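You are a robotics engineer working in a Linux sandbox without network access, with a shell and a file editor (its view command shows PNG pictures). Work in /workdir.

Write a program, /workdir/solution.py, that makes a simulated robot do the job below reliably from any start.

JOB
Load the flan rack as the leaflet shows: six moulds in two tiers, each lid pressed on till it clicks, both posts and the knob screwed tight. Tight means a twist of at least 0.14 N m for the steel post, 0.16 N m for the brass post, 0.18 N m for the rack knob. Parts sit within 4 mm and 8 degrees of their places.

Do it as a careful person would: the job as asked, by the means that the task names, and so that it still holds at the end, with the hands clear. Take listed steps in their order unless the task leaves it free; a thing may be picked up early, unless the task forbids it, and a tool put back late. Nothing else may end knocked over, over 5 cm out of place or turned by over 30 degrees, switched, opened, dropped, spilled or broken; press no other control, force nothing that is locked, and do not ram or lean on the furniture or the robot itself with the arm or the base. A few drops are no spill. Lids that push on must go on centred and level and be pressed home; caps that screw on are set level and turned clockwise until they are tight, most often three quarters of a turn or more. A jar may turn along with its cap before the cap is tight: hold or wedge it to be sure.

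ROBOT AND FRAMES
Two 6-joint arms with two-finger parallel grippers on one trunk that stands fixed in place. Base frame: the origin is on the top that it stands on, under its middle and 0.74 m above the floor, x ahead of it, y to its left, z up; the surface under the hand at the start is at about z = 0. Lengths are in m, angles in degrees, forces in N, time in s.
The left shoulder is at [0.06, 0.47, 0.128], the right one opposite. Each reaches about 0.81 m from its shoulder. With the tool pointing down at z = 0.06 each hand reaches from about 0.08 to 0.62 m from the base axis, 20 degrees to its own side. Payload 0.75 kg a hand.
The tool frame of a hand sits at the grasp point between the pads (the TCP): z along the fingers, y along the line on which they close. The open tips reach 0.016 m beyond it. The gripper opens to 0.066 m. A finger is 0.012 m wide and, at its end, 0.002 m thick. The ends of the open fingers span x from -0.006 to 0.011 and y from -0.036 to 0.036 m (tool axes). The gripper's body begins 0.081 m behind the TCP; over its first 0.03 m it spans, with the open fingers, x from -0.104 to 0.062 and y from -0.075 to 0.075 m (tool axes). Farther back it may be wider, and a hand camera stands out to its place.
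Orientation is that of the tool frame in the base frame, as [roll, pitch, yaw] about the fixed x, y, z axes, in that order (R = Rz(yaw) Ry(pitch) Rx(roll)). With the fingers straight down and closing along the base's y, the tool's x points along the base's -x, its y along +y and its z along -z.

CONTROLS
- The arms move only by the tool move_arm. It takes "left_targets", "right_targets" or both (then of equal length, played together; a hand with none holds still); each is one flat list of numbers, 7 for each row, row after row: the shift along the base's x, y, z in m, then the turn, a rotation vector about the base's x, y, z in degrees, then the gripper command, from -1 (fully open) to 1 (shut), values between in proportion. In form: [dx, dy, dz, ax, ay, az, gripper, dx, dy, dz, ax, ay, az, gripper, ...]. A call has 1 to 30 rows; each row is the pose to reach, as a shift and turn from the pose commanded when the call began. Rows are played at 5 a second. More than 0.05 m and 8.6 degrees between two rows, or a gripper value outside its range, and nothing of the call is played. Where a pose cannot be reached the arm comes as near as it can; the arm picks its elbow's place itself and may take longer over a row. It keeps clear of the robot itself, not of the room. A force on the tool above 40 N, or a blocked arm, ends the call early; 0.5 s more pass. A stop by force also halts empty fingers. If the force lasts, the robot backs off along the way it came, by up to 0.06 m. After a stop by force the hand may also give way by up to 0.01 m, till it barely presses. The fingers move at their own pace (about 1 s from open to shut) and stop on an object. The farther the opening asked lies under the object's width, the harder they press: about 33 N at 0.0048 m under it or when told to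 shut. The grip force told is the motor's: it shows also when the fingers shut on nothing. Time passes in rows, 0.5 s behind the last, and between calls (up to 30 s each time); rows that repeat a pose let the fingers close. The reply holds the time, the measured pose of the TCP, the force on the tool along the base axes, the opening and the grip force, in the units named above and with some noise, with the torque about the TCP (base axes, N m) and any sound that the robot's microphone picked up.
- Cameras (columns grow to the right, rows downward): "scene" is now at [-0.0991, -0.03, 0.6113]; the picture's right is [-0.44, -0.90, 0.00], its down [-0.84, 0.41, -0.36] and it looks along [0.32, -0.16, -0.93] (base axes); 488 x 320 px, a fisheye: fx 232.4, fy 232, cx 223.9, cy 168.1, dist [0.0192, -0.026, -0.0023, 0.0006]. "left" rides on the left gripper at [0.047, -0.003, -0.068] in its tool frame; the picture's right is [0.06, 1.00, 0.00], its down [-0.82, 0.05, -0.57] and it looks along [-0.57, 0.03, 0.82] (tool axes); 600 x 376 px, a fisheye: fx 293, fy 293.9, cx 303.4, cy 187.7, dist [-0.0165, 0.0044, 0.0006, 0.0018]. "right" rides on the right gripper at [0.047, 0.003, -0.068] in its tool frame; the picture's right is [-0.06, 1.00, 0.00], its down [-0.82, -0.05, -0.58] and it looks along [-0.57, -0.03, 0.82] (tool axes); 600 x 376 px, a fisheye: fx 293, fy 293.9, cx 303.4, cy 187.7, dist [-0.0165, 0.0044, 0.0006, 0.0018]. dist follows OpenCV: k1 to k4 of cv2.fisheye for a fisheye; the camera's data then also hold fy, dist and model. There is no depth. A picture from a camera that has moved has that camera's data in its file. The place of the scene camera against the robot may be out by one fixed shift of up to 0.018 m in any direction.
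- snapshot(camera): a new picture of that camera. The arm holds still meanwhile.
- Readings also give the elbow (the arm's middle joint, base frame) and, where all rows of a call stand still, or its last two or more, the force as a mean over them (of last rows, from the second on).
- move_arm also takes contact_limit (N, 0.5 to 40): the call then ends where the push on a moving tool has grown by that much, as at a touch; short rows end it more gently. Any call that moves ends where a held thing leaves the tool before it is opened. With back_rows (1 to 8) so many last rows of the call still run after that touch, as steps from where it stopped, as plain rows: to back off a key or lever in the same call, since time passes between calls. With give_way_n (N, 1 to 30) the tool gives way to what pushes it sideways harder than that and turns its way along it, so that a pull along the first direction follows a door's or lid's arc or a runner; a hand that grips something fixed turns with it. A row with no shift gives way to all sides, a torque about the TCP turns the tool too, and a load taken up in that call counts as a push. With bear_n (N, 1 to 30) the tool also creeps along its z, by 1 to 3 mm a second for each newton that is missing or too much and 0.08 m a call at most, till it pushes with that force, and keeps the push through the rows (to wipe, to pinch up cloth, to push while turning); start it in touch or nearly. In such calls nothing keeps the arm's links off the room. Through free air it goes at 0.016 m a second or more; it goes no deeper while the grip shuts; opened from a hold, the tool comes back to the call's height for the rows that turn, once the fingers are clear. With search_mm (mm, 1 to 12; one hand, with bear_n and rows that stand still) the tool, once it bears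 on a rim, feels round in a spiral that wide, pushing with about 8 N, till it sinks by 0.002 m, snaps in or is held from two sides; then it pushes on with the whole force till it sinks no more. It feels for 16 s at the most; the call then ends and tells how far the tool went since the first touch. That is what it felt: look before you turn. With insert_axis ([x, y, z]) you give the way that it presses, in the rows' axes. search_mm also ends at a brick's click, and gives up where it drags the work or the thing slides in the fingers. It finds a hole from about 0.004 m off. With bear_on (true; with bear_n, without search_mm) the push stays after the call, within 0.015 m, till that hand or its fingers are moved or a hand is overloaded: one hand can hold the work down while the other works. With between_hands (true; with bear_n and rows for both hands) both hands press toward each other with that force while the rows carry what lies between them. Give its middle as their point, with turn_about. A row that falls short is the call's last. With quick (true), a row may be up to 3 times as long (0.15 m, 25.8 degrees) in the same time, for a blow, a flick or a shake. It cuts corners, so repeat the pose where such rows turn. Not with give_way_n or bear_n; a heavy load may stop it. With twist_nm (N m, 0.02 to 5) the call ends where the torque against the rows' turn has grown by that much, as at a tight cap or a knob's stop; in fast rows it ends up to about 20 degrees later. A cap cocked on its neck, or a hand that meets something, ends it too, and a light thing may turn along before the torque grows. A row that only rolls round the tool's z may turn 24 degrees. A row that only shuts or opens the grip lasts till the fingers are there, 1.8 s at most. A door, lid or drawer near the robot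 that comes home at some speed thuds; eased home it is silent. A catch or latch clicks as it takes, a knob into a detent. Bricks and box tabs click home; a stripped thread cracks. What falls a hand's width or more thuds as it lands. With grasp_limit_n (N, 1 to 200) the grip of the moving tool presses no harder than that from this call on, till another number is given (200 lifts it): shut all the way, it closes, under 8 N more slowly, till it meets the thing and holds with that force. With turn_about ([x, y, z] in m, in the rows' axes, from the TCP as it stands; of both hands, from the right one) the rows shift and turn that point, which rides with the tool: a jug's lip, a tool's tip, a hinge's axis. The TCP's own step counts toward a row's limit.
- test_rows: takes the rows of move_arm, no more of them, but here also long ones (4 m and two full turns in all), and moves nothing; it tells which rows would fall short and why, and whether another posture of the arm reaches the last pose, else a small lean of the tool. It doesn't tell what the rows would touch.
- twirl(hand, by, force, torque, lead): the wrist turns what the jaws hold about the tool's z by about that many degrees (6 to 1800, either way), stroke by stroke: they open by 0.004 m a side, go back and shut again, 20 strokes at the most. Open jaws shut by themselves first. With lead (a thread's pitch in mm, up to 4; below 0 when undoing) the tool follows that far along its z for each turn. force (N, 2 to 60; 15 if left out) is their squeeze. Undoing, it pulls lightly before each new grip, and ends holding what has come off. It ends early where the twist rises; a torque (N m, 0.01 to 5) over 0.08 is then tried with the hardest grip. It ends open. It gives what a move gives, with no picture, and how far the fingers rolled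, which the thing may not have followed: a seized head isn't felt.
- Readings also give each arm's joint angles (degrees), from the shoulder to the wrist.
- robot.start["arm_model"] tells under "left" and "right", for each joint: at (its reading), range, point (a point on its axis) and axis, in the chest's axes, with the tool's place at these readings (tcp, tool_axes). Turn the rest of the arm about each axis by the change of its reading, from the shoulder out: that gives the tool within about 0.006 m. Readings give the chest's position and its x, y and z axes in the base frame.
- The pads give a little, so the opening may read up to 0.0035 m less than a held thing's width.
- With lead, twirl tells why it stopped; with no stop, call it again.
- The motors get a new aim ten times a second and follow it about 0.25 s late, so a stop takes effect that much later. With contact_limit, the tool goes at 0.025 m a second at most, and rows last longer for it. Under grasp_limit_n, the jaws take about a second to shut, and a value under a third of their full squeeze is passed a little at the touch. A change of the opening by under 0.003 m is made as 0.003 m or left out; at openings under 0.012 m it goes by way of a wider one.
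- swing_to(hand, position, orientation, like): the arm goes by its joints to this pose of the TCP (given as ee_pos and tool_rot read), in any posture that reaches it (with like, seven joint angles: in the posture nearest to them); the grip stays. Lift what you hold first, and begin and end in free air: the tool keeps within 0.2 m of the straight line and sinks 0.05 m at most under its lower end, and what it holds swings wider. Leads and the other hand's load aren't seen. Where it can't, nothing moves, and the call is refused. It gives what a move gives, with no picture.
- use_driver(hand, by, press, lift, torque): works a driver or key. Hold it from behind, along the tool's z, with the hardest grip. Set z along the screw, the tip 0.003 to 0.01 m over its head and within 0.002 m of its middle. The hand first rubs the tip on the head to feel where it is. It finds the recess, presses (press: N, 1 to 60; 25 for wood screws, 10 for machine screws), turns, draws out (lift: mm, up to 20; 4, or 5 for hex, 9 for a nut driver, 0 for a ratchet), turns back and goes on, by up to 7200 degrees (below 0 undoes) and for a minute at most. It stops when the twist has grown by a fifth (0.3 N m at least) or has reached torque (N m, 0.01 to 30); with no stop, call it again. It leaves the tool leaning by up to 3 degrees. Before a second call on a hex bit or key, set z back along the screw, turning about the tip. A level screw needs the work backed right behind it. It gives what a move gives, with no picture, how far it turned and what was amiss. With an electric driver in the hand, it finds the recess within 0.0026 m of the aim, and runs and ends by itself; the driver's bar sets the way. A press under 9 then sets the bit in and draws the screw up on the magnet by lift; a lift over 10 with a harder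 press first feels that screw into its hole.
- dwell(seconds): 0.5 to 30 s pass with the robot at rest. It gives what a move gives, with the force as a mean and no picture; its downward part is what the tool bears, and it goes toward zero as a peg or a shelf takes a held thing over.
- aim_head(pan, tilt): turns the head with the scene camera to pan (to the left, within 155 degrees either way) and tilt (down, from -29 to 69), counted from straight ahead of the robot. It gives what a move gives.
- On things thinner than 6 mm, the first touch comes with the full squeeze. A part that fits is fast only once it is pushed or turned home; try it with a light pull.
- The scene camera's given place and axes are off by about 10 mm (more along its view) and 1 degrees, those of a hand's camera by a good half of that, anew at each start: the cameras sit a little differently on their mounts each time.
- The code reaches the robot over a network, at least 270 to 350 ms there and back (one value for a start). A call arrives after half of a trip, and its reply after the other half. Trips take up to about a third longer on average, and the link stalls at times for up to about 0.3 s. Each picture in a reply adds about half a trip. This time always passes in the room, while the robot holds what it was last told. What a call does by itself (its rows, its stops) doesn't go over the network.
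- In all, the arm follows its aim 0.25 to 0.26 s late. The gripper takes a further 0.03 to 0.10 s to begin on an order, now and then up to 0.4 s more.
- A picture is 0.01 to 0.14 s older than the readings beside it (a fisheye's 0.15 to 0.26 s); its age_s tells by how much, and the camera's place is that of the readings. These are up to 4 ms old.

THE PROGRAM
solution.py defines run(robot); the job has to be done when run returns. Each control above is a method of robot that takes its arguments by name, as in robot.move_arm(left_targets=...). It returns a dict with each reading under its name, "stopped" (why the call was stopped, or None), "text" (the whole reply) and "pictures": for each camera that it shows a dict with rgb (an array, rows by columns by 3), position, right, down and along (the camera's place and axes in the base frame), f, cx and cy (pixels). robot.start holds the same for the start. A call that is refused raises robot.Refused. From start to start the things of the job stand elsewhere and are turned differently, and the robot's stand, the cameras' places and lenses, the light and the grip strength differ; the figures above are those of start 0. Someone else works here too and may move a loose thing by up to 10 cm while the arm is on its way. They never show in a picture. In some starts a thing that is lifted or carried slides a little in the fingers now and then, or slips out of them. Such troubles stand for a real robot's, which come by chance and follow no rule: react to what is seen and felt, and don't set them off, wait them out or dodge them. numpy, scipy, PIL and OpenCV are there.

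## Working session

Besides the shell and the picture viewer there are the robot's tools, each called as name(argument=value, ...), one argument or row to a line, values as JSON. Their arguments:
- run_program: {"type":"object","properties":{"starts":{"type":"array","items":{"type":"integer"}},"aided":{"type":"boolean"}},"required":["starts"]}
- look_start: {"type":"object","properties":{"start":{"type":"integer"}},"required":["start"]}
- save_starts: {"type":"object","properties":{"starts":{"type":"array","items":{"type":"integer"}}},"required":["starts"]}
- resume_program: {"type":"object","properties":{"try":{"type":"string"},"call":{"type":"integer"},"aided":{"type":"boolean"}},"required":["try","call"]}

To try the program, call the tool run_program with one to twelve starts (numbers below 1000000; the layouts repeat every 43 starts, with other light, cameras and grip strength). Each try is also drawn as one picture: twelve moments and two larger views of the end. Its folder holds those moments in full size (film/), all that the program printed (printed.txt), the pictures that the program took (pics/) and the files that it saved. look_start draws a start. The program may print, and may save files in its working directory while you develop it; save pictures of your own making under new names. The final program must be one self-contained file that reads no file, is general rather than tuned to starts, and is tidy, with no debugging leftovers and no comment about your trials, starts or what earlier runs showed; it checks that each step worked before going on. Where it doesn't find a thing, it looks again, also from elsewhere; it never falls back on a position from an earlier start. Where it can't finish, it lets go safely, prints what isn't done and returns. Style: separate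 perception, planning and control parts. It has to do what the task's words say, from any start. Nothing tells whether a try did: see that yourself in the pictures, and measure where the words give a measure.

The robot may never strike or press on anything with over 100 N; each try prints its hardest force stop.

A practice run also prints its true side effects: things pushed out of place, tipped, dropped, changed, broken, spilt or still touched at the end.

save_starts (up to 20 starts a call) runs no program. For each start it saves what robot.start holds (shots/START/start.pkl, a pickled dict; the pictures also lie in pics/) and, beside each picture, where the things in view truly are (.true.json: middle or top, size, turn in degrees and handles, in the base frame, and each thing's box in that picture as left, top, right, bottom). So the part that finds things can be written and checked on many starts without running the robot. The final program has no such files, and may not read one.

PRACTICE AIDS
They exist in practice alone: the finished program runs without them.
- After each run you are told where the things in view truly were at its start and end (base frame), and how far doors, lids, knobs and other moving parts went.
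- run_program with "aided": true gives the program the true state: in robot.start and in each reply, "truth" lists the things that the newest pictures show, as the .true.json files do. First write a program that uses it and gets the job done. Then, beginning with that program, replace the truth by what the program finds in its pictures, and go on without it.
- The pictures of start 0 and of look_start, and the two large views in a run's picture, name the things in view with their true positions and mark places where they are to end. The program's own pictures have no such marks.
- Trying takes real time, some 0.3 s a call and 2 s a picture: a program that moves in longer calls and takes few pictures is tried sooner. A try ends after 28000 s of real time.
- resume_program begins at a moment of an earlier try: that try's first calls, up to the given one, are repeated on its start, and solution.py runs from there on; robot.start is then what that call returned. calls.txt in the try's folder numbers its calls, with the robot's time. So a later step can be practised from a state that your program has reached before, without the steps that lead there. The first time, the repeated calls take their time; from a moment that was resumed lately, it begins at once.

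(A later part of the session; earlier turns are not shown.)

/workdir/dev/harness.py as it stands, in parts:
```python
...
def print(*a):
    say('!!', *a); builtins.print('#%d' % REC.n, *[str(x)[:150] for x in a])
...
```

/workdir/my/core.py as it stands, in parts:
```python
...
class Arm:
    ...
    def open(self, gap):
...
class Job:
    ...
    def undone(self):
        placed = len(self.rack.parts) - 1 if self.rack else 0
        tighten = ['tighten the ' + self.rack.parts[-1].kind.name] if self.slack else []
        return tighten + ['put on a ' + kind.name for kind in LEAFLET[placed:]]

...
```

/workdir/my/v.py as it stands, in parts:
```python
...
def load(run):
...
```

```bash
cd /workdir; cat dev/harness.py; cat my/aims.py my/pr.py my/t.sh my/bench.py; ls; ls runs* 2>/dev/null | tail -30
```

```text
# ---- dev harness ----
import pickle, traceback, os, time, re, builtins
LOGF = TRACE = None
def _load(run):
    out = []
    with open('/workdir/runs/%s/log.pkl' % run, 'rb') as f:
        while True:
            try: x = pickle.load(f)
            except Exception: break
            out.append(x)
    files = sorted((f for f in os.listdir('/workdir/runs/%s/pics' % run) if f.endswith('.png') and not f.startswith('000')), key=lambda f: int(f.split('_')[0]))
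    shots = [p for x in out if x['kind'] == 'call' for p in ((x.get('r') or {}).get('pictures') or {}).values() if 'path' not in p]
    for p, f in zip(shots[::-1], files[::-1]): p['path'] = '/workdir/runs/%s/pics/%s' % (run, f)
    return out
def _unpack(r):
    if not r.get('pictures'): return r
    return dict(r, pictures={k: p if 'rgb' in p else dict(p, rgb=cv2.imread(p['path'])[..., ::-1]) for k, p in r['pictures'].items()})
def note(kind, **kw):
    if kind == 'call' and kw.get('r') and kw['r'].get('pictures'):
        kw['r'] = dict(kw['r'], pictures={k: {a: b for a, b in p.items() if a != 'rgb'} for k, p in kw['r']['pictures'].items()})
    if LOGF: pickle.dump(dict(kind=kind, **kw), LOGF); LOGF.flush()
def say(*a):
    if TRACE:
        builtins.print('#%d' % REC.n, *['%.2f' % x if isinstance(x, (float, np.floating)) else x for x in a], file=TRACE, flush=True)
def print(*a):
    say('!!', *a); builtins.print('#%d' % REC.n, *[str(x)[:150] for x in a])
_PLAIN = re.compile(r"^(t|(left|right)_[a-z_ ]+|chest \w+|head pan, tilt|(left|right) joints allow.*?):")
class Recorder:
    def __init__(s, robot, past=(), start=None):
        s.robot, s.past, s.n, s.truth, s.t = robot, list(past), 0, [], 0
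        s.start = start or robot.start
        s.Refused = getattr(robot, 'Refused', Exception)
        note('start', r=s.start, n=0)
    def __getattr__(s, name):
        def call(**kw):
            s.n += 1
            if s.past:
                l = s.past.pop(0)
                assert l['name'] == name, ('replay differs', s.n, l['name'], name)
                if l.get('refused'):
                    note('call', name=name, kw=kw, refused=l['refused'], n=s.n); raise s.Refused(l['refused'])
                r = _unpack(l['r'])
            else:
                try: r = getattr(s.robot, name)(**kw)
                except s.Refused as e:
                    note('call', name=name, kw=kw, refused=str(e), n=s.n); say('   REFUSED', name, str(e)[:300]); raise
            ex = [l for l in r['text'].split('\n') if l.strip() and not _PLAIN.match(l)] if name != 'snapshot' else []
            if ex: say('     >', name, ' | '.join(ex)[:400])
            note('call', name=name, kw=kw, r=r, n=s.n); s.last = r; s.t = r.get('t', s.t)
            if r.get('truth'): s.truth = r['truth']
            return r
        return call
_fit_edges, _LASTFIT = fit_edges, [None]
def fit_edges(picture, model, guess, sigma, reaches, covered=None):
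    f = _fit_edges(picture, model, guess, sigma, reaches, covered); _LASTFIT[0] = (model, covered, f); return f
def _traced(name, guess_of):
    inner = globals()[name]
    def outer(picture, *a, **kw):
        f = inner(picture, *a, **kw); model, covered, _ = _LASTFIT[0]
        P = np.vstack([apply(f.pose, e.points) for e in model(apply(inverse(f.pose), picture.pose[:3, 3]))])
        if covered: P = P[~covered(P)]
        label, guess = guess_of(*a, **kw); d = step_between(guess, f.pose)
        note('fit', n=REC.n, name=name + ' ' + label, fit=tuple(f), guess=guess, cam=picture.pose.copy(), shot=getattr(picture, 'shot', None), pixels=picture.project(P).astype(np.float32), hand=(picture.camera, picture.joints, picture.gap), tool=getattr(picture, 'tool', None), blockers=[x for x in list(a) + list(kw.values()) if isinstance(x, list)], parts=[(t.kind.name, t.pose.copy()) for t in JOB[0].rack.parts])
        say('    ', name, label, 'shot', getattr(picture, 'shot', None), 'sup', f.support, f.matches, 'd', d[:3] / MM, d[3:] / DEG)
        return f
    globals()[name] = outer
_traced('sight', lambda kind, guess, *a, **k: (kind.name, guess))
_traced('sight_held', lambda kind, tool, hold: (kind.name, tool @ hold))
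_traced('sight_rack', lambda rack, *a, **k: ('rack', rack.base.pose))
def _after(cls, name, fn, before=None):
    inner = getattr(cls, name)
    def outer(self, *a, **kw):
        if before: before(self, *a, **kw)
        r = inner(self, *a, **kw)
        if fn: fn(self, r, *a, **kw)
        return r
    setattr(cls, name, outer)
_TRUE = {'mould': 'flan mould', 'lid': 'mould lid', 'shelf': 'rack shelf', 'cover': 'rack cover', 'steel post': 'steel post', 'base': 'flan rack base'}
def _true(thing):
    T = [t for t in REC.truth if t['name'] == _TRUE.get(thing.kind.name)]
    return min(T, key=lambda t: np.linalg.norm(np.r_[t['centre'][:2], t['foot_top_z'][0]] - thing.position), default=None)
def _true_text(job, thing):
    t, b = _true(thing), _true(job.rack.base)
    if not t: return ''
    s = 'true %s z %.1f tilt %s yaw %s' % (np.array(t['centre'][:2]) / MM, t['foot_top_z'][0] / MM, t['tilt'], t['yaw'])
    if b and job.rack.bears(thing):
        d = np.array(t['centre'][:2]) - b['centre'][:2]
        s += ' r %.1f ang %.1f dyaw %.1f base %s %s' % (np.hypot(*d) / MM, wrap(np.arctan2(d[1], d[0]) - (b['yaw'] + 30) * DEG, 120 * DEG) / DEG, wrap((t['yaw'] - b['yaw']) * DEG, thing.kind.period or 7) / DEG, np.array(b['centre'][:2]) / MM, b['yaw'])
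    return s
def _move_text(m): return '%s %s at %s lean %.0f yaw %.0f cost %.0f' % (m.arm.side, m.thing.kind.name, m.thing.position / MM, tilt_of(-m.grasp) / DEG, tool_yaw(m.thing.pose @ m.grasp) / DEG, m.cost)
JOB = []
_after(Job, 'work', None, JOB.append)
_after(Arm, 'look', lambda s, p: (setattr(p, 'shot', REC.n), setattr(p, 'tool', s.tool)))
_after(Arm, 'settle', lambda s, r, target, *a, **k: say('     settle', step_between(target, s.tool)[:3] / MM, 'elbow %.0f' % (s.q[2] / DEG), 'bias', s.bias / DEG))
_after(Arm, 'shut', lambda s, r, *a: say('     shut gap', s.gap / MM, 'N', s.squeeze))
_after(Arm, 'roll', lambda s, r, angle: say('       roll %.0f twist' % (angle / DEG), s.twist, 'F', np.array(REC.last[s.side + '_contact_force'])))
_after(Arm, 'press', lambda s, r, force, *a, **k: say('     press', force, k, 'z', s.tool[2, 3] / MM))
class _P(pickle.Pickler):
    def persistent_id(s, o): return ('kind', o.name) if isinstance(o, Kind) else ('robot', 0) if isinstance(o, Recorder) else None
class _U(pickle.Unpickler):
    def persistent_load(s, i): return REC if i[0] == 'robot' else next(k for k in list(STOCK) + [BASE] if k.name == i[1])
def _plain(job):
    things = job.loose + (job.rack.parts if job.rack else [])
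    return dict(things=[t.__dict__ for t in things], nloose=len(job.loose), level=job.rack.level, ground=job.ground.__dict__, slack=job.slack and job.slack.side,
                rest={k: v for k, v in job.__dict__.items() if k not in ('arms', 'rack', 'ground', 'slack', 'loose')},
                arms=[{k: v for k, v in a.__dict__.items() if k not in ('kin', 'held', 'robot')} for a in job.arms])
def _restore(job, d):
    things = [Thing(t['kind'], t['pose']) for t in d['things']]
    for t, x in zip(things, d['things']): t.__dict__.update(x)
    job.loose, parts = things[:d['nloose']], things[d['nloose']:]
    job.rack = Rack(parts[0]); job.rack.parts, job.rack.level = parts, d['level']
    job.ground = Ground.__new__(Ground); job.ground.__dict__.update(d['ground']); job.__dict__.update(d['rest'])
    for a, x in zip(job.arms, d['arms']): a.__dict__.update(x)
    job.slack = next((a for a in job.arms if a.side == d['slack']), None)
def _step(s):
    say('=== t %.0f cpu %.0f' % (REC.t, time.process_time()), s.undone()[0], len(s.undone()))
    if s.rack:
        import gzip
        with gzip.open('state_%d.pkl' % REC.n, 'wb') as f: _P(f).dump(_plain(s))
_after(Job, 'step', None, _step)
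_after(Job, 'preview', lambda s, r, move, seat: say('  preview seat shift', step_between(seat, s.rack.seat(move.thing.kind))[:3] / MM))
_after(Job, 'lower', lambda s, r, arm, kind, tool: say('  lowered', step_between(tool, arm.tool)[:3] / MM, arm.sounds, _rel(arm, kind)),
       lambda s, arm, kind, tool: kind is LID and say('  before', step_between(tool, arm.tool)[:3] / MM, _rel(arm, kind)))
_after(Job, 'press_home', lambda s, r, arm: say('  pressed', _rel(arm, LID)))
_after(Arm, 'wind', lambda s, r, goal: say('   wound', r, 'idle', np.mean(s.idle_twists)))
def _rel(arm, kind):
    if kind is not LID: return str()
    p = apply(arm.tool, TIP); near = lambda name: min([t for t in REC.truth if t['name'] == name], key=lambda t: np.hypot(*(np.array(t['centre']) - p)[:2]) + abs(t['foot_top_z'][1] - p[2]), default=None)
    a, b = near('mould lid'), near('flan mould')
    return 'lid-mould %s z %.0f tilt %s/%s' % ((np.array(a['centre']) - b['centre'])[:2] / MM, (a['foot_top_z'][0] - b['foot_top_z'][0]) / MM, a['tilt'], b['tilt']) if a and b else str()
_after(Job, 'choose', lambda s, r, kind, target: say('  choose', _move_text(r[0]), 'spot', None if r[1] is None else r[1][:2, 3] / MM, 'seat', target[:3, 3] / MM))
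_after(Job, 'take', lambda s, r, *a: say('  took', _move_text(r), _true_text(s, r.thing)))
_after(Job, 'inspect', lambda s, r, move, seat: say('  placed', _true_text(s, move.thing)))
_after(Job, 'regrip', lambda s, r, arm, thing, h, sq: say('   regrip h', r / MM, 'N', sq, _true_text(s, thing), '| plate', _true_text(s, [p for p in s.rack.parts if p.kind.period][-1])))
_after(Job, 'note_stock', lambda s, r, p: (say('  stock', '; '.join('%s %s' % (t.kind.name, (t.position / MM).round()) for t in s.loose), 'base', s.rack.base.position / MM, yaw_of(s.rack.base.pose) / DEG, 'offsets', *[a.offsets / DEG for a in s.arms]), note('stock', n=REC.n, ground=s.ground.__dict__, loose=[(t.kind.name, t.pose) for t in s.loose])))
np.set_printoptions(precision=1, suppress=True, linewidth=200, sign=' ')
_job = run
def run(robot):
    global REC, LOGF, TRACE
    cv2.setNumThreads(1)
    LOGF, TRACE = open('log.pkl', 'wb'), open('trace.txt', 'w')
    start = None
    if RESUME:
        start = pickle.load(open('/workdir/runs/%s/log.pkl' % RESUME[0], 'rb'))['r']
    REC = Recorder(robot, (), start)
    if RESUME:
        import gzip
        REC.n = RESUME[1]; init = Job.__init__
        def resumed(job, robot):
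            init(job, robot); _restore(job, _U(gzip.open('/workdir/runs/%s/state_%d.pkl' % RESUME)).load())
        Job.__init__ = resumed
    try: _job(REC)
    except Exception: say(traceback.format_exc()); builtins.print(traceback.format_exc()[-600:])
    finally:
        say('end t %.0f cpu %.0f' % (REC.t, time.process_time())); LOGF.close(); TRACE.close()
import sys; sys.path.insert(0,'/workdir/my')
from bench import *
def aims(run):
    """per call: n, side, aim joints, q, rows, reply, options"""
    L,C=load(run); st=L[0]['r']; K={s:Kinematics(st['arm_model'][s],np.array(st['chest position'])) for s in('left','right')}; cmd={}; out=[]
    for n,l in C.items():
        r,kw=l.get('r'),l['kw']
        if not r or l['name'] not in('move_arm','swing_to'): continue
        s=kw.get('hand') or ('left' if 'left_targets' in kw else 'right'); kin=K[s]
        T=pose(r[s+'_ee_pos'],Rotation.from_euler('xyz',r[s+'_tool_rot'],degrees=True).as_matrix()); seed=np.array(r[s+'_joint angles'])[Kinematics.JOINTS]*DEG
        q=kin.solve(T,seed); rows=None
        if l['name']=='swing_to': cmd[s]=pose(kw['position'],Rotation.from_euler('xyz',kw['orientation'],degrees=True).as_matrix())
        else:
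            rows=np.array(kw[s+'_targets']).reshape(-1,7)
            if cmd.get(s) is not None: cmd[s]=nudged(cmd[s],np.r_[rows[-1,:3],rows[-1,3:6]*DEG])
            if r['stopped'] or 'bear_n' in kw or 'out of reach' in r['text']: cmd[s]=None
        a=kin.solve(cmd[s],q) if cmd.get(s) is not None and q is not None else None
        out.append(dict(n=n,side=s,aim=a,q=q,rows=rows,r=r,kw=kw,kin=kin,seed=seed))
    return out
if __name__=='__main__':
    np.set_printoptions(precision=2,suppress=True,linewidth=200,sign=' ',floatmode='fixed')
    for it in sys.argv[2:]:
        s,a,b=map(int,it.split(':')); A=aims(sys.argv[1]+str(s)); print('==',it)
        for p,x in zip(A,A[1:]):
            if a<=x['n']<=b and x['aim'] is not None and p['aim'] is not None:
                sag=-x['kin'].chain(x['q'])[1][2]*Arm.SAG
                print(x['n'],len(x['rows']),'daim',(x['aim']-p['aim'])[:5]/DEG,'dq',(x['q']-p['q'])[:5]/DEG,'lag',(x['aim']+sag-x['q'])[:5]/DEG)
import sys; sys.path.insert(0,'/workdir/my')
from bench import *
run=sys.argv[1]; L,C=log(run)
for n in map(int,sys.argv[2:]):
    l=C[n]; kw=l['kw']; r=l['r']; side='left' if 'left_targets' in kw or kw.get('hand')=='left' else 'right'
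    print(n,l['name'][:4],kw.get('bear_n'),'p',np.array(r[side+'_ee_pos'])*1e3,'rot',np.array(r[side+'_tool_rot']),'F',np.array(r[side+'_contact_force']),'T',r[side+'_wrist_torque'],r.get('heard') or '')
# t.sh RUN FROM TO : trace between two calls, rolls folded
awk -v a=$2 -v b=$3 '{n=substr($1,2)+0} n>=a&&n<=b' /workdir/runs/$1/trace.txt | awk '/ roll /{printf "%s%s/%s ", (r?"":"      "), $3,$5; r=1; next} {if(r)print ""; r=0; print}' | sed 's/  */ /g; s/\[ /[/g' | cut -c1-${4:-200}
import sys,pickle,os; sys.path.insert(0,'/workdir/my')
from v import *
import core
from core import *
np.set_printoptions(precision=1,suppress=True,linewidth=200,sign=' ')
MOUNTS=pickle.load(open('/workdir/my/mounts.pkl','rb'))
KINDS={k.name:k for k in list(STOCK)+[BASE]}
_logs={}
def log(run):
    if run not in _logs: _logs[run]=load(run)
    return _logs[run]
def picture(run,l):
    p=Picture(data_of(log(run)[1],l['shot']),*l['hand']); p.pose=l['cam']
    p.tool=l['tool'] if l.get('tool') is not None else p.pose@inverse(MOUNTS[run][l['hand'][0]])
    hide_fingers(p,p.tool,p.gap); return p
def fits(run,name): return [l for l in log(run)[0] if l['kind']=='fit' and l['name']==name]
def truth(run,n,name,near):
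    T=[t for t in log(run)[1][n]['r'].get('truth',[]) if t['name']==name]
    return min(T,key=lambda t:np.linalg.norm(np.r_[t['centre'][:2],t['foot_top_z'][0]]-near),default=None)
def pixels(p,model,T): return p.project(np.vstack([apply(T,e.points) for e in model(apply(inverse(T),p.pose[:3,3]))]))
def crop(p,px,label,zoom=2.6,half=85):
    c=np.clip(((px.min(0)+px.max(0))/2).astype(int),half,[600-half,376-half])
    return draw(p.rgb,[px],label,zoom,(c[0]-half,c[1]-half,c[0]+half,c[1]+half))
RUNS=['010_start0','010_start3','010_start5','010_start7']
dev
my
pics
runs
shots
solution.py
src
start0
002_start1
003_start1
004_start1
004_start2
005_start1
006_start1
007_start1
008_start1
009_start0
009_start11
009_start12
009_start14
009_start16
009_start18
009_start2
009_start3
009_start4
009_start5
009_start7
009_start9
010_start0
010_start3
010_start5
010_start7
011_start12
011_start16
011_start3
011_start5
```

```bash
cd /workdir; for r in 011_start5; do grep -n "===" runs/$r/trace.txt | tr '\n' ';' | sed 's/put on a//g; s/ cpu [0-9]*//g' ; echo; done; sh my/t.sh 011_start5 236 330 190
```

```text
1:#2 === t 2  mould 17;3:#53 === t 115  mould 17;20:#75 === t 171  mould 16;29:#93 === t 204  mould 16;46:#116 === t 249  mould 15;63:#141 === t 299  lid 14;86:#173 === t 365  lid 13;107:#200 === t 410  lid 12;128:#232 === t 465  steel post 11;137:#249 === t 502  steel post 11;154:#272 === t 570 tighten the steel post 11;271:#414 === t 748  shelf 10;287:#440 === t 806  brass post 9;301:#464 === t 859 tighten the brass post 9;385:#589 === t 1045 tighten the brass post 9;464:#682 === t 1172  mould 8;481:#707 === t 1218  mould 7;490:#726 === t 1253  mould 7;507:#755 === t 1307  mould 6;524:#783 === t 1359  lid 5;547:#812 === t 1420  lid 4;570:#841 === t 1474  lid 3;593:#868 === t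 1529  cover 2;609:#895 === t 1583  knob 1;626:#919 === t 1644 tighten the knob 1;
#237 sight steel post shot 237 sup 0.77 85 d [0. 0.4 1.6] [0.3 0.2 0. ]
#238 settle [0.5 0.1 -0.7] elbow 100 bias [0.1 0.1 -0.3 0.1 0.5 0.1]
#239 settle [-0.7 -0. -0.7] elbow 104 bias [0.1 0.1 -0.3 0.1 0.4 0.1]
#241 shut gap 17.90 N 29.80
#242 took left steel post at [311.7 170.5 4.6] lean 0 yaw -50 cost 0 true [312. 168.] z 27.0 tilt 1 yaw -90.0
#244 sight_held steel post shot 244 sup 0.71 51 d [0.5 -0.7 0.7] [0.5 -0.5 -0. ]
#249 === t 502 cpu 40 put on a steel post 11
#249 choose right steel post at [148. 52. 0.] lean 0 yaw 80 cost 38 spot None seat [273.6 -62.7 14.7]
#252 sight_rack rack shot 252 sup 0.54 126 d [0.3 -0.4 -0.2] [-0.2 0.1 0.9]
#252 preview seat shift [0. 0. 0.]
#254 sight steel post shot 254 sup 0.74 80 d [0.4 1. -1. ] [-0. 0.4 0. ]
#256 sight steel post shot 256 sup 0.78 84 d [-0.3 0. -0. ] [-0.2 0.2 0. ]
#257 settle [-0.4 0.3 -0.3] elbow 54 bias [0.2 0. -0. -0.1 0. 0. ]
#258 settle [-0.6 -0.2 -0.4] elbow 61 bias [0.1 0.2 -0.5 0.1 0.5 0. ]
#260 shut gap 18.10 N 30.00
#261 took right steel post at [148. 57. -1.] lean 0 yaw 80 cost 39 true [147. 52.] z 16.0 tilt 1 yaw -120.0
#263 sight_held steel post shot 263 sup 0.83 58 d [0.2 0.7 0.6] [0.4 -1. -0. ]
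#263 sight_rack rack shot 263 sup 0.53 79 d [-0.1 -0.6 0.3] [0.4 -0.1 -0.6]
#268 settle [1.5 0.3 1.7] elbow 84 bias [-0. -0.3 -0.2 0.1 0.1 0.3]
#270 press 6 {} z 87.56
#271 > move_arm the right tool went since the first touch: [-0.005, 0.0071, -0.004]
#271 press 8 {'search_mm': 4} z 83.79
#271 lowered [-3.6 8.8 6. ] [] 
#272 === t 570 cpu 41 tighten the steel post 11
 -84/-0.08 -84/-0.07 -84/-0.09 
#279 sight steel post shot 279 sup 0.68 76 d [-0.6 -0.5 -3.5] [0.3 -0.3 -0. ]
#281 settle [0.5 0.3 -0.5] elbow 86 bias [0.1 0.1 0.1 -0. -0. 0.2]
#283 shut gap 18.10 N 30.10
#283 regrip h 1.98 N 40 true [273. -67.] z 18.0 tilt 0 yaw 125.0 r 0.0 ang -58.0 dyaw -184.1 base [273. -67.] -92.0 | plate true [273. -67.] z 0.0 tilt 0 yaw -92.0 r 0.0 ang -58.0 dyaw 0.0 b
 20/0.11 20/0.10 20/0.05 20/0.07 20/0.07 20/0.03 20/0.08 20/0.05 20/0.09 20/0.12 20/0.06 20/0.11 20/0.09 20/0.08 20/0.11 20/0.08 
#299 wound 0.00 idle 0.08
 -107/-0.06 -107/-0.03 -107/-0.03 
#306 sight steel post shot 306 sup 0.77 86 d [-0.8 -0.6 -1.1] [0.1 -0.1 -0. ]
#310 settle [-0.8 -0.8 0.1] elbow 86 bias [0.1 -0.2 0.2 0.1 0.1 -0.1]
#312 shut gap 18.10 N 30.10
#312 regrip h 0.90 N 40 true [273. -67.] z 17.0 tilt 0 yaw 166.0 r 0.0 ang -58.0 dyaw -143.1 base [273. -67.] -92.0 | plate true [273. -67.] z 0.0 tilt 0 yaw -92.0 r 0.0 ang -58.0 dyaw 0.0 b
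 20/0.10 20/0.11 20/0.09 20/0.09 20/0.15 20/0.06 20/0.07 20/0.04 20/0.05 20/0.07 20/0.03 20/0.05 20/0.11 20/0.11 20/0.13 20/0.12 
#328 wound 0.00 idle 0.08
```

```bash
cd /workdir; python - <<'E'
import json,glob
seen={}
for f in sorted(glob.glob('shots/*/pics/*.true.json')+glob.glob('start0/pics/*.true.json')):
    d=json.load(open(f))
    T=d if isinstance(d,list) else d.get('things',d)
    for t in T:
        if t['name'] not in seen:
            seen[t['name']]=1; print({k:v for k,v in t.items() if k not in('box',)})
E
sh my/t.sh 011_start5 330 414 150 | grep -v settle
```

```text
{'name': 'flan rack base', 'centre': [0.331, -0.063, 0.013], 'size': [0.18, 0.18, 0.026], 'yaw': -170.0, 'tilt': 0, 'foot_top_z': [0.0, 0.026]}
{'name': 'flan mould', 'centre': [0.226, 0.27, 0.027], 'size': [0.054, 0.054, 0.042], 'yaw': 71.0, 'tilt': 0, 'foot_top_z': [0.006, 0.048]}
{'name': 'rack shelf', 'centre': [0.406, 0.282, 0.013], 'size': [0.18, 0.18, 0.014], 'yaw': -90.0, 'tilt': 0, 'foot_top_z': [0.006, 0.02]}
{'name': 'rack cover', 'centre': [0.406, -0.422, 0.013], 'size': [0.18, 0.18, 0.014], 'yaw': -90.0, 'tilt': 0, 'foot_top_z': [0.006, 0.02]}
{'name': 'mould lid', 'centre': [0.233, -0.48, 0.017], 'size': [0.06, 0.06, 0.021], 'yaw': -90.0, 'tilt': 0, 'foot_top_z': [0.006, 0.027]}
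{'name': 'steel post', 'centre': [0.312, 0.168, 0.052], 'size': [0.019, 0.019, 0.092], 'yaw': -90.0, 'tilt': 0, 'foot_top_z': [0.006, 0.098]}
 -107/-0.11 -107/-0.06 -107/-0.06 
#335 sight steel post shot 335 sup 0.61 68 d [-1.2 -1.7 -0.6] [0.1 -0.1 -0. ]
#341 shut gap 18.10 N 30.10
#341 regrip h 0.30 N 40 true [273. -68.] z 16.0 tilt 0 yaw -155.0 r 0.0 ang -57.0 dyaw -62.0 base [273. -68.] -93.0 | plate true [273. -68.] z 0.0 til
 20/0.05 20/0.09 20/0.08 20/0.10 20/0.13 20/0.12 20/0.08 20/0.05 20/0.09 20/0.10 20/0.04 20/0.10 20/0.11 20/0.10 20/0.11 20/0.11 
#357 wound 0.00 idle 0.08
 -107/-0.05 -107/-0.13 -107/-0.09 
#364 sight steel post shot 364 sup 0.65 73 d [-1.2 -1.6 -0.9] [0.2 -0.1 -0. ]
#370 shut gap 17.90 N 29.70
#370 regrip h -0.56 N 40 true [272. -68.] z 15.0 tilt 0 yaw -114.0 r 0.0 ang -57.0 dyaw -21.0 base [272. -68.] -93.0 | plate true [272. -68.] z 0.0 ti
 20/0.09 20/0.06 20/0.12 20/0.15 20/0.10 20/0.08 20/0.09 20/0.03 20/0.09 20/0.07 20/0.10 20/0.11 20/0.11 20/0.14 20/0.10 20/0.12 
#386 wound 0.00 idle 0.09
 -107/-0.03 -107/-0.07 -107/-0.04 
#393 sight steel post shot 393 sup 0.67 75 d [-1.5 -1.9 -1.1] [0.3 -0.1 -0. ]
#399 shut gap 18.10 N 30.40
#399 regrip h -1.68 N 40 true [272. -69.] z 15.0 tilt 0 yaw -74.0 r 0.0 ang -57.0 dyaw 19.0 base [272. -69.] -93.0 | plate true [272. -69.] z 0.0 tilt
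 20/0.11 20/0.08 20/0.06 20/0.16 4/0.09 20/0.10 20/0.14 20/0.22 4/0.28 4/0.27 4/0.34 1/0.31 
#411 wound 0.22 idle 0.09
#414 === t 748 cpu 43 put on a shelf 10
#414 choose left shelf at [380. 290. 6.] lean 8 yaw -47 cost 30 spot None seat [274.1 -63.9 82.7]
```

```bash
cd /workdir; cat my/yaws.py; python my/yaws.py 011_start5 260 1100 'flan rack base' | head -40; ls runs/011_start5 | head -20
```

```text
import sys; sys.path.insert(0,'/workdir/my')
from v import *
L,C=load(sys.argv[1]); a,b=int(sys.argv[2]),int(sys.argv[3]); names=sys.argv[4].split(',') if len(sys.argv)>4 else ['flan rack base','rack shelf','steel post','rack cover']
last={}
for n,l in C.items():
    if not a<=n<=b or not l.get('r'): continue
    o=[]
    for t in l['r'].get('truth',[]):
        if t['name'] in names:
            v=(round(t['centre'][0]*1e3),round(t['centre'][1]*1e3),round(t['foot_top_z'][0]*1e3),t['tilt'],t['yaw'])
            if t['name'] not in last or max(abs(np.subtract(v,last[t['name']])))>1: o.append('%s %s'%(t['name'][-5:],v)); last[t['name']]=v
    if o: print(n,l['name'][:4],{k:v for k,v in l['kw'].items() if k in('bear_n','search_mm')} or '',*o)
260 move   base (273, -67, 0, 0, -92.0)
375 move   base (272, -69, 0, 0, -93.0)
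484 move   base (275, -73, 0, 0, -96.0)
485 move   base (276, -74, 0, 0, -98.0)
542 move   base (277, -76, -1, 1, -98.0)
543 move   base (279, -79, 0, 0, -101.0)
554 move   base (279, -78, -1, 2, -101.0)
555 move   base (279, -79, 0, 0, -101.0)
556 move   base (276, -70, -3, 5, -107.0)
557 snap   base (276, -71, 0, 0, -107.0)
calls.txt
film
film.png
log.pkl
pics
printed.txt
solution.py
state_116.pkl
state_141.pkl
state_173.pkl
state_200.pkl
state_232.pkl
state_249.pkl
state_272.pkl
state_414.pkl
state_440.pkl
state_464.pkl
state_53.pkl
state_589.pkl
state_682.pkl
```

```bash
cd /workdir; sh my/t.sh 011_start5 440 590 230 | cut -c1-230 | sed 's/true \[.*plate//'; python my/pr.py 011_start5 $(seq 478 486) $(seq 538 556)
```

```text
#440 sight shelf shot 440 sup 0.86 333 d [0. 0.6 0.1] [0.2 0.1 -0.4]
#440 placed true [272. -69.] z 82.0 tilt 0 yaw -93.0 r 0.0 ang -57.0 dyaw 0.0 base [272. -69.] -93.0
#440 === t 806 cpu 48 put on a brass post 9
#440 choose right brass post at [312. -304. 6.] lean 0 yaw 30 cost 0 spot None seat [272.6 -66.1 97.2]
#443 sight_rack rack shot 443 sup 0.79 260 d [0.2 1.6 -0.5] [0.1 0.3 -0.6]
#443 preview seat shift [0. -0. 0.]
#445 sight brass post shot 445 sup 0.78 84 d [2.9 2.6 -5.8] [-0.6 -0.3 0. ]
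#447 sight brass post shot 447 sup 0.61 66 d [-0.8 0.1 2.8] [-0.2 0.1 0. ]
#451 settle [-0.4 -0.5 -0.8] elbow 121 bias [0.1 0.1 0.1 -0. -0. 0. ]
#452 settle [-1. 0.6 -1.2] elbow 126 bias [0. -0.1 0. -0. -0. 0. ]
#454 shut gap 18.10 N 29.70
#455 took right brass post at [315.2 -304.3 3. ] lean 0 yaw 30 cost 0 
#457 sight_held brass post shot 457 sup 0.72 46 d [-0. -0.9 1.7] [-1. -0.8 -0. ]
#457 sight_rack rack shot 457 sup 0.83 161 d [0.1 0.2 0.3] [0.2 -0. -0. ]
#462 settle [0.2 -1.1 1.1] elbow 77 bias [-0. -0.2 0.1 0.1 -0.1 -0.1]
#463 lowered [0.1 -0.4 3.7] [] 
#464 === t 859 cpu 49 tighten the brass post 9
 -104/-0.08 -104/-0.12 -104/-0.10 
#471 sight brass post shot 471 sup 0.72 81 d [-1.4 -2.3 -4.3] [0. 0. 0.]
#475 settle [-0.5 -0.8 0.6] elbow 79 bias [0.1 0.1 -0.2 0.1 0.2 -0.2]
#477 shut gap 17.90 N 30.10
#477 regrip h 0.73 N 40 | plate true [272. -69.] z 82.0 tilt 0 yaw -93.0 r 0.0 ang -57.0 dyaw 0.0 base [272. -69.] -93.0
 20/0.12 20/0.08 20/0.13 20/0.10 20/0.11 20/0.09 20/0.03 20/0.10 20/0.11 20/0.09 20/0.09 20/0.09 20/0.11 20/0.11 20/0.10 20/0.11 
#493 wound 0.00 idle 0.09
 -107/-0.14 -107/-0.08 -107/-0.13 
#500 sight brass post shot 500 sup 0.52 48 d [4. -7.1 -0.3] [0.1 -0.2 -0. ]
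#503 settle [-0.2 -0.2 0.5] elbow 79 bias [-0.1 -0. 0.2 0.2 -0.1 -0. ]
#505 shut gap 18.10 N 29.80
#505 regrip h 0.46 N 40 | plate true [277. -74.] z 82.0 tilt 0 yaw -98.0 r 1.0 ang 38.0 dyaw 0.0 base [277. -75.] -98.0
 20/0.11 20/0.09 20/0.09 20/0.12 20/0.08 20/0.09 20/0.10 20/0.06 20/0.05 20/0.09 20/0.07 20/0.03 20/0.07 20/0.05 20/0.12 20/0.10 
#521 wound 0.00 idle 0.09
 -107/-0.19 -107/-0.04 -107/-0.09 
#528 sight brass post shot 528 sup 0.63 58 d [3.9 -7.7 -0.5] [-0. -0.3 -0. ]
#532 settle [-0.3 -1.8 -0.2] elbow 80 bias [0. -0.2 0.1 0.1 -0.1 0. ]
#534 shut gap 18.10 N 29.70
#534 regrip h -0.04 N 40 | plate true [277. -74.] z 82.0 tilt 0 yaw -98.0 r 1.0 ang 38.0 dyaw 0.0 base [277. -75.] -98.0
 20/0.13 20/0.07 20/0.13 20/0.09 20/0.07 20/0.13 20/0.06 20/0.12 20/0.07 20/0.10 20/0.06 20/0.09 20/0.11 20/0.09 20/0.07 20/0.14 
#550 wound 0.00 idle 0.09
 -107/-0.38 -107/-0.02 -107/-0.23 
#557 sight brass post shot 557 sup 0.31 32 d [-6.1 2.3 0.8] [1.9 -1.3 -0. ]
#557 !! Trouble: the brass post is not on its stud.
#589 sight_rack rack shot 589 sup 0.38 179 d [2.3 -4.1 0.8] [-0.6 0.5 -9.3]
#589 sight_rack rack shot 589 sup 0.68 323 d [3.3 -3.6 -0.1] [-0.2 -0. -14.4]
#589 sight_rack rack shot 572 sup 0.45 182 d [3.8 -3. 0.9] [0. 0.1 -6.6]
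#589 sight_rack rack shot 572 sup 0.70 295 d [3.5 -3.5 0.4] [-0.1 0.2 -14. ]
#589 sight_rack rack shot 581 sup 0.70 282 d [3.6 -4.1 -1.3] [-0.2 0.2 -14.4]
#589 stock cover [412. -418. 6.]; mould [470. 106. 6.]; mould [386. 134. 6.]; mould [298. 104. 6.]; lid [472. -238. 6.]; lid [236. -480. 6.]; lid [126. -338. 0.]; knob [418. -296. 6.] base [276.6 -67.9 0.9] 43.04 offsets [0.2 -0.2
#589 === t 1045 cpu 58 tighten the brass post 9
478 move None p [270.6 -69.5 150.7] rot [179.   -0.9  24.5] F [-0.6  0.4 -0.3] T [-0.2, 0.02, 0.12] 
479 move None p [270.1 -68.3 150.8] rot [179.6  -1.3   4.7] F [ 0.3  3.5  0.2] T [-0.16, 0.01, 0.08] 
480 move None p [270.3 -67.6 150.9] rot [-179.8   -1.4  -15.5] F [ 0.8  4.4  0.3] T [-0.23, 0.18, 0.12] 
481 move None p [270.5 -67.1 151. ] rot [-179.1   -1.2  -35.5] F [ 1.9  4.   0.2] T [-0.13, 0.25, 0.1] 
482 move None p [271.4 -66.8 151.1] rot [-178.5   -0.9  -55.3] F [ 0.4 -0.2 -1.4] T [0.22, -0.12, 0.12] 
483 move None p [272.2 -66.9 151.4] rot [-178.3   -0.3  -75.5] F [ 2.7  3.4  0.7] T [-0.03, 0.12, 0.09] 
484 move None p [276.7 -69.3 151. ] rot [-178.1    0.1  -95.8] F [ 2.7 -0.1 -1.8] T [0.13, 0.08, 0.03] 
485 move None p [278.9 -70.4 150.8] rot [-178.     0.7 -115.8] F [ 4.5  3.9 -0.3] T [-0.11, -0.01, 0.1] 
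486 move None p [280.  -71.4 150.9] rot [-178.3    1.3 -136.2] F [ 3.8  1.  -0.3] T [0.19, -0.09, 0.12] 
538 move None p [275.1 -72.4 149.5] rot [-179.1   -1.1  -35.4] F [-2.7 -1.5 -2.1] T [0.24, 0.04, 0.1] 
539 move None p [275.7 -72.2 149.8] rot [-178.6   -0.8  -55.4] F [ 1.5  2.7  0. ] T [0.04, 0.24, 0.07] 
540 move None p [276.8 -72.5 149.8] rot [-178.3   -0.2  -75.3] F [ 0.6  2.  -0.8] T [0.0, 0.09, 0.13] 
541 move None p [277.9 -72.9 150.2] rot [-178.3    0.4  -95.3] F [ 1.   0.5  0. ] T [0.18, 0.11, 0.07] 
542 move None p [279.3 -73.5 150.2] rot [-178.5    0.9 -115.7] F [-1.2 -2.6 -1.1] T [0.35, -0.08, 0.13] 
543 move None p [283.  -76.  149.4] rot [-178.5    1.3 -136.2] F [ 3.1  2.2 -0.3] T [-0.05, 0.05, 0.07] 
544 move None p [283.7 -76.4 149.1] rot [-179.     1.7 -156.2] F [ 5.6  4.7  0.1] T [0.04, -0.18, 0.1] 
545 move None p [284.  -77.6 149. ] rot [-179.4    1.9 -176.2] F [ 3.  -0.6  0.4] T [0.16, -0.28, 0.07] 
546 move None p [284.  -78.5 149. ] rot [-179.8    2.   163.3] F [ 3.7  2.7  0.1] T [0.22, -0.11, 0.1] 
547 move None p [283.4 -79.7 149.1] rot [ 179.8    2.   143.8] F [ 2.3  0.7  0. ] T [0.15, -0.11, 0.12] 
548 move None p [283.  -80.3 148.9] rot [ 179.4    1.8  123.9] F [ 2.6 -0.6  1.6] T [0.12, -0.18, 0.1] 
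549 move None p [281.6 -80.6 148.8] rot [ 179.1    1.6  103.5] F [ 0.  -2.  -0.1] T [0.17, -0.07, 0.08] 
550 move None p [280.5 -80.8 148.9] rot [ 178.8    1.4   83.8] F [ 0.  -1.9  0.9] T [0.07, 0.01, 0.14] 
551 move None p [280.4 -80.9 148.9] rot [ 178.8    1.4   83.5] F [-1.7 -4.3  0.4] T [0.2, -0.09, 0.03] 
552 move None p [280.8 -80.1 148.6] rot [ 178.7    1.2   83.5] F [ 1.1  4.4  1.1] T [-0.08, 0.03, -0.02] 
553 move None p [275.2 -65.8 149.8] rot [178.6  -0.2  83. ] F [-1.9 -3.5 -0.8] T [-0.06, -0.04, 0.05] 
554 move None p [263.4 -64.8 151.6] rot [-179.3    0.2 -169.7] F [-9.  -9.6  2.8] T [0.06, -0.17, -0.38] 
555 move None p [275.6 -65.8 150.6] rot [-178.5   -0.8  -63.4] F [-1.1 -4.2 -0.1] T [-0.14, -0.06, -0.02] 
556 move None p [264.1 -64.5 150.5] rot [ 178.9    0.1   44.7] F [-4.4 -6.   1.8] T [-0.25, 0.09, -0.23] 
```

```bash
cd /workdir; cat my/v.py | head -60; cat my/z.py; for r in runs/010_* runs/011_*; do grep -h "brass post shot" $r/trace.txt | sed "s|^|$(basename $r) |; s/  */ /g" | cut -c1-120; done | head -70
```

```text
"""v.py RUN shots [cols zoom [x0,y0,x1,y1]] : pictures (turned upright) with the fitted edges."""
import os,sys,pickle,cv2,numpy as np
sys.path.insert(0,'/workdir/my')
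def load(run):
    out=[]
    with open('/workdir/runs/%s/log.pkl'%run,'rb') as f:
        while True:
            try: x=pickle.load(f)
            except Exception: break
            out.append(x)
    files = sorted((f for f in os.listdir('/workdir/runs/%s/pics' % run) if f.endswith('.png') and not f.startswith('000')), key=lambda f: int(f.split('_')[0]))
    shots = [p for x in out if x['kind'] == 'call' for p in ((x.get('r') or {}).get('pictures') or {}).values() if 'path' not in p]
    for p, f in zip(shots[::-1], files[::-1]): p['path'] = '/workdir/runs/%s/pics/%s' % (run, f)
    return out,{l['n']:l for l in out if l['kind']=='call'}
def data_of(C,n):
    p=list(C[n]['r']['pictures'].values())[0]
    return dict(p,rgb=cv2.imread(p['path'])[...,::-1])
def sheet(ims,cols,out='/workdir/my/a.png'):
    h=max(i.shape[0] for i in ims); w=max(i.shape[1] for i in ims)
    ims=[cv2.copyMakeBorder(i,0,h-i.shape[0],0,w-i.shape[1],0) for i in ims]
    while len(ims)%cols: ims.append(0*ims[0])
    cv2.imwrite(out,np.vstack([np.hstack(ims[i:i+cols]) for i in range(0,len(ims),cols)]))
def draw(rgb,sets,label,zoom,box=None):
    x0,y0,x1,y1=box or (0,0,rgb.shape[1],rgb.shape[0])
    im=cv2.resize(np.ascontiguousarray(rgb[y0:y1,x0:x1,::-1]).astype(np.float32),None,fx=zoom,fy=zoom,interpolation=cv2.INTER_CUBIC).clip(0,255)
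    im=(255*(im/255)**.8).astype(np.uint8)
    for px,col in zip(sets,[(255,255,0),(255,0,255),(0,255,0),(0,255,255)]*9):
        for u in (px-[x0,y0]+.5)*zoom-.5: cv2.circle(im,tuple(u.round().astype(int).clip(-9999,9999).tolist()),1,col,-1)
    im=np.ascontiguousarray(im[::-1,::-1]); cv2.putText(im,label,(4,16),0,.55,(0,255,255),2); return im
if __name__=='__main__':
    a=sys.argv; ims=[]; zoom=float(a[4]) if len(a)>4 else 1.1; box=tuple(map(int,a[5].split(','))) if len(a)>5 else None; logs={}
    for item in a[2].split(','):
        run,n=(a[1]+item.split(':')[0],item.split(':')[1]) if ':' in item else (a[1],item)
        bare=n.endswith('b'); n=int(n.rstrip('b'))
        if run not in logs: logs[run]=load(run)
        L,C=logs[run]; F=[] if bare else [l for l in L if l['kind']=='fit' and l['shot']==n]
        ims.append(draw(data_of(C,n)['rgb'],[l['pixels'] for l in F],item+' '+' '.join('%.2f'%l['fit'][1] for l in F),zoom,box))
    sheet(ims,int(a[3]) if len(a)>3 else 3)
"""z.py RUNPREFIX items name-filter [cols zoom half]: crops round the fitted things; item suffix b = bare"""
import sys; sys.path.insert(0,'/workdir/my')
from v import *
a=sys.argv; ims=[]; zoom=float(a[5]) if len(a)>5 else 3; half=int(a[6]) if len(a)>6 else 75; logs={}
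for item in a[2].split(','):
    run,n=a[1]+item.split(':')[0],item.split(':')[1]; bare=n.endswith('b'); n=int(n.rstrip('b'))
    if run not in logs: logs[run]=load(run)
    L,C=logs[run]; F=[l for l in L if l['kind']=='fit' and l['shot']==n and a[3] in l['name']]
    px=F[0]['pixels']; c=((px.min(0)+px.max(0))/2).astype(int); c=np.clip(c,half,[600-half,376-half])
    ims.append(draw(data_of(C,n)['rgb'],[] if bare else [px],item+' %.2f'%F[0]['fit'][1],zoom,(c[0]-half,c[1]-half,c[0]+half,c[1]+half)))
sheet(ims,int(a[4]) if len(a)>4 else 4)
010_start0 #473 sight brass post shot 473 sup 0.77 83 d [ 4.8 -1.5 -6.1] [-0.4 -0.1 -0. ]
010_start0 #475 sight brass post shot 475 sup 0.82 90 d [-1.1 0.4 4.2] [ 0.2 0.1 -0. ]
010_start0 #484 sight_held brass post shot 484 sup 0.72 50 d [ 0.1 0.7 0.3] [ 0.1 0.4 -0. ]
010_start0 #498 sight brass post shot 498 sup 0.81 91 d [-0.7 -1.1 -3.6] [-0. -0.2 -0. ]
010_start0 #517 sight brass post shot 517 sup 0.72 82 d [-0.3 -1.5 -0.9] [-0. -0.3 -0. ]
010_start0 #536 sight brass post shot 536 sup 0.73 83 d [-0.7 -2.1 -1.2] [-0. -0.3 -0. ]
010_start0 #553 sight brass post shot 553 sup 0.80 90 d [-0.7 -1.6 -1. ] [ 0. -0.5 -0. ]
010_start0 #572 sight brass post shot 572 sup 0.77 88 d [-0.8 -1.7 -0.5] [-0.1 -0.3 0. ]
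010_start0 #622 sight brass post shot 622 sup 0.72 81 d [-0.6 -1.4 -7. ] [-0.2 0.1 -0. ]
010_start7 #423 sight brass post shot 423 sup 0.72 76 d [ 2. -4.6 -3.9] [-0. 0.1 -0. ]
010_start7 #425 sight brass post shot 425 sup 0.72 79 d [ 0.4 0.2 0.9] [ 0.1 0.4 -0. ]
010_start7 #437 sight_held brass post shot 437 sup 0.42 37 d [ 4.8 6. -7.8] [19.6 -9.4 0.2]
010_start7 #449 sight brass post shot 449 sup 0.24 27 d [ 1.7 0.3 -1.9] [-0.5 0.1 -0. ]
010_start7 #489 sight brass post shot 489 sup 0.21 21 d [ 3.3 -1.8 -3.5] [-0.2 0.3 0. ]
010_start7 #529 sight brass post shot 529 sup 0.27 30 d [ 4.4 1.9 -2. ] [ 0.8 -0.4 -0. ]
010_start7 #599 sight brass post shot 599 sup 0.26 29 d [ 3.1 1.3 -3.4] [-0.6 -0.1 -0. ]
010_start7 #639 sight brass post shot 639 sup 0.23 26 d [-2.9 -1.7 -6.2] [-0. 0.1 0. ]
011_start12 #470 sight brass post shot 470 sup 0.61 67 d [ 4.6 -0.2 -6. ] [-0.4 0.1 -0. ]
011_start12 #472 sight brass post shot 472 sup 0.67 73 d [-0.3 0.1 1.2] [-0.4 0.1 -0. ]
011_start12 #479 sight_held brass post shot 479 sup 0.76 52 d [-1. -1.1 2.3] [-0.4 0.4 -0. ]
011_start12 #495 sight brass post shot 495 sup 0.72 81 d [-0.8 0. -3.8] [ 0.2 -0.1 0. ]
011_start12 #522 sight brass post shot 522 sup 0.76 85 d [-0.8 0. -0.9] [ 0.2 -0.1 0. ]
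011_start12 #551 sight brass post shot 551 sup 0.72 77 d [ 0.9 -2.6 -0.9] [ 0.2 -0.1 -0. ]
011_start12 #578 sight brass post shot 578 sup 0.60 67 d [ 0.8 -2.4 -0.6] [ 0.2 -0.1 -0. ]
011_start12 #605 sight brass post shot 605 sup 0.69 75 d [ 0.7 -2.7 -1.4] [ 0.3 -0.2 0. ]
011_start3 #478 sight brass post shot 478 sup 0.68 73 d [ 4.5 2.5 -6. ] [-0.4 -0.1 -0. ]
011_start3 #480 sight brass post shot 480 sup 0.69 77 d [-0.6 0.3 1.1] [-0.3 0.1 0. ]
011_start3 #488 sight_held brass post shot 488 sup 0.52 34 d [ 1.2 1. -1.3] [-1.5 -0.1 0. ]
011_start3 #502 sight brass post shot 502 sup 0.13 13 d [ 6.5 4.7 3.1] [-0.4 -0.4 -0. ]
011_start3 #542 sight brass post shot 542 sup 0.15 15 d [ 5. -0.3 -3.7] [-0.6 0.6 -0. ]
011_start3 #582 sight brass post shot 582 sup 0.18 20 d [ 3.4 3.3 -2.5] [-0.9 1.2 -0. ]
011_start3 #622 sight brass post shot 622 sup 0.17 19 d [ 0.6 1.5 -4.3] [ 0.2 -1. 0. ]
011_start3 #662 sight brass post shot 662 sup 0.14 11 d [ 4.7 -6.6 1. ] [ 0.2 -0.2 0. ]
011_start3 #702 sight brass post shot 702 sup 0.14 16 d [ 5.2 4.6 -5. ] [ 1.6 -0. 0. ]
011_start5 #445 sight brass post shot 445 sup 0.78 84 d [ 2.9 2.6 -5.8] [-0.6 -0.3 0. ]
011_start5 #447 sight brass post shot 447 sup 0.61 66 d [-0.8 0.1 2.8] [-0.2 0.1 0. ]
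011_start5 #457 sight_held brass post shot 457 sup 0.72 46 d [-0. -0.9 1.7] [-1. -0.8 -0. ]
011_start5 #471 sight brass post shot 471 sup 0.72 81 d [-1.4 -2.3 -4.3] [ 0. 0. 0.]
011_start5 #500 sight brass post shot 500 sup 0.52 48 d [ 4. -7.1 -0.3] [ 0.1 -0.2 -0. ]
011_start5 #528 sight brass post shot 528 sup 0.63 58 d [ 3.9 -7.7 -0.5] [-0. -0.3 -0. ]
011_start5 #557 sight brass post shot 557 sup 0.31 32 d [-6.1 2.3 0.8] [ 1.9 -1.3 -0. ]
011_start5 #597 sight brass post shot 597 sup 0.60 67 d [-0.1 -0.3 -5.4] [ 0.4 -0.1 0. ]
011_start5 #626 sight brass post shot 626 sup 0.62 69 d [ 0.4 -0.5 -0.8] [ 0.2 0. -0. ]
011_start5 #655 sight brass post shot 655 sup 0.65 73 d [-0.4 -0.1 -1. ] [ 0.4 0.1 0. ]
```

```bash
cd /workdir; python my/z.py 0 "10_start0:473b,10_start0:475b,10_start0:484b,10_start0:498b,10_start0:473,10_start0:475,10_start0:484,10_start0:498" "brass" 4 2.6 85
```

```text
(no output)
```

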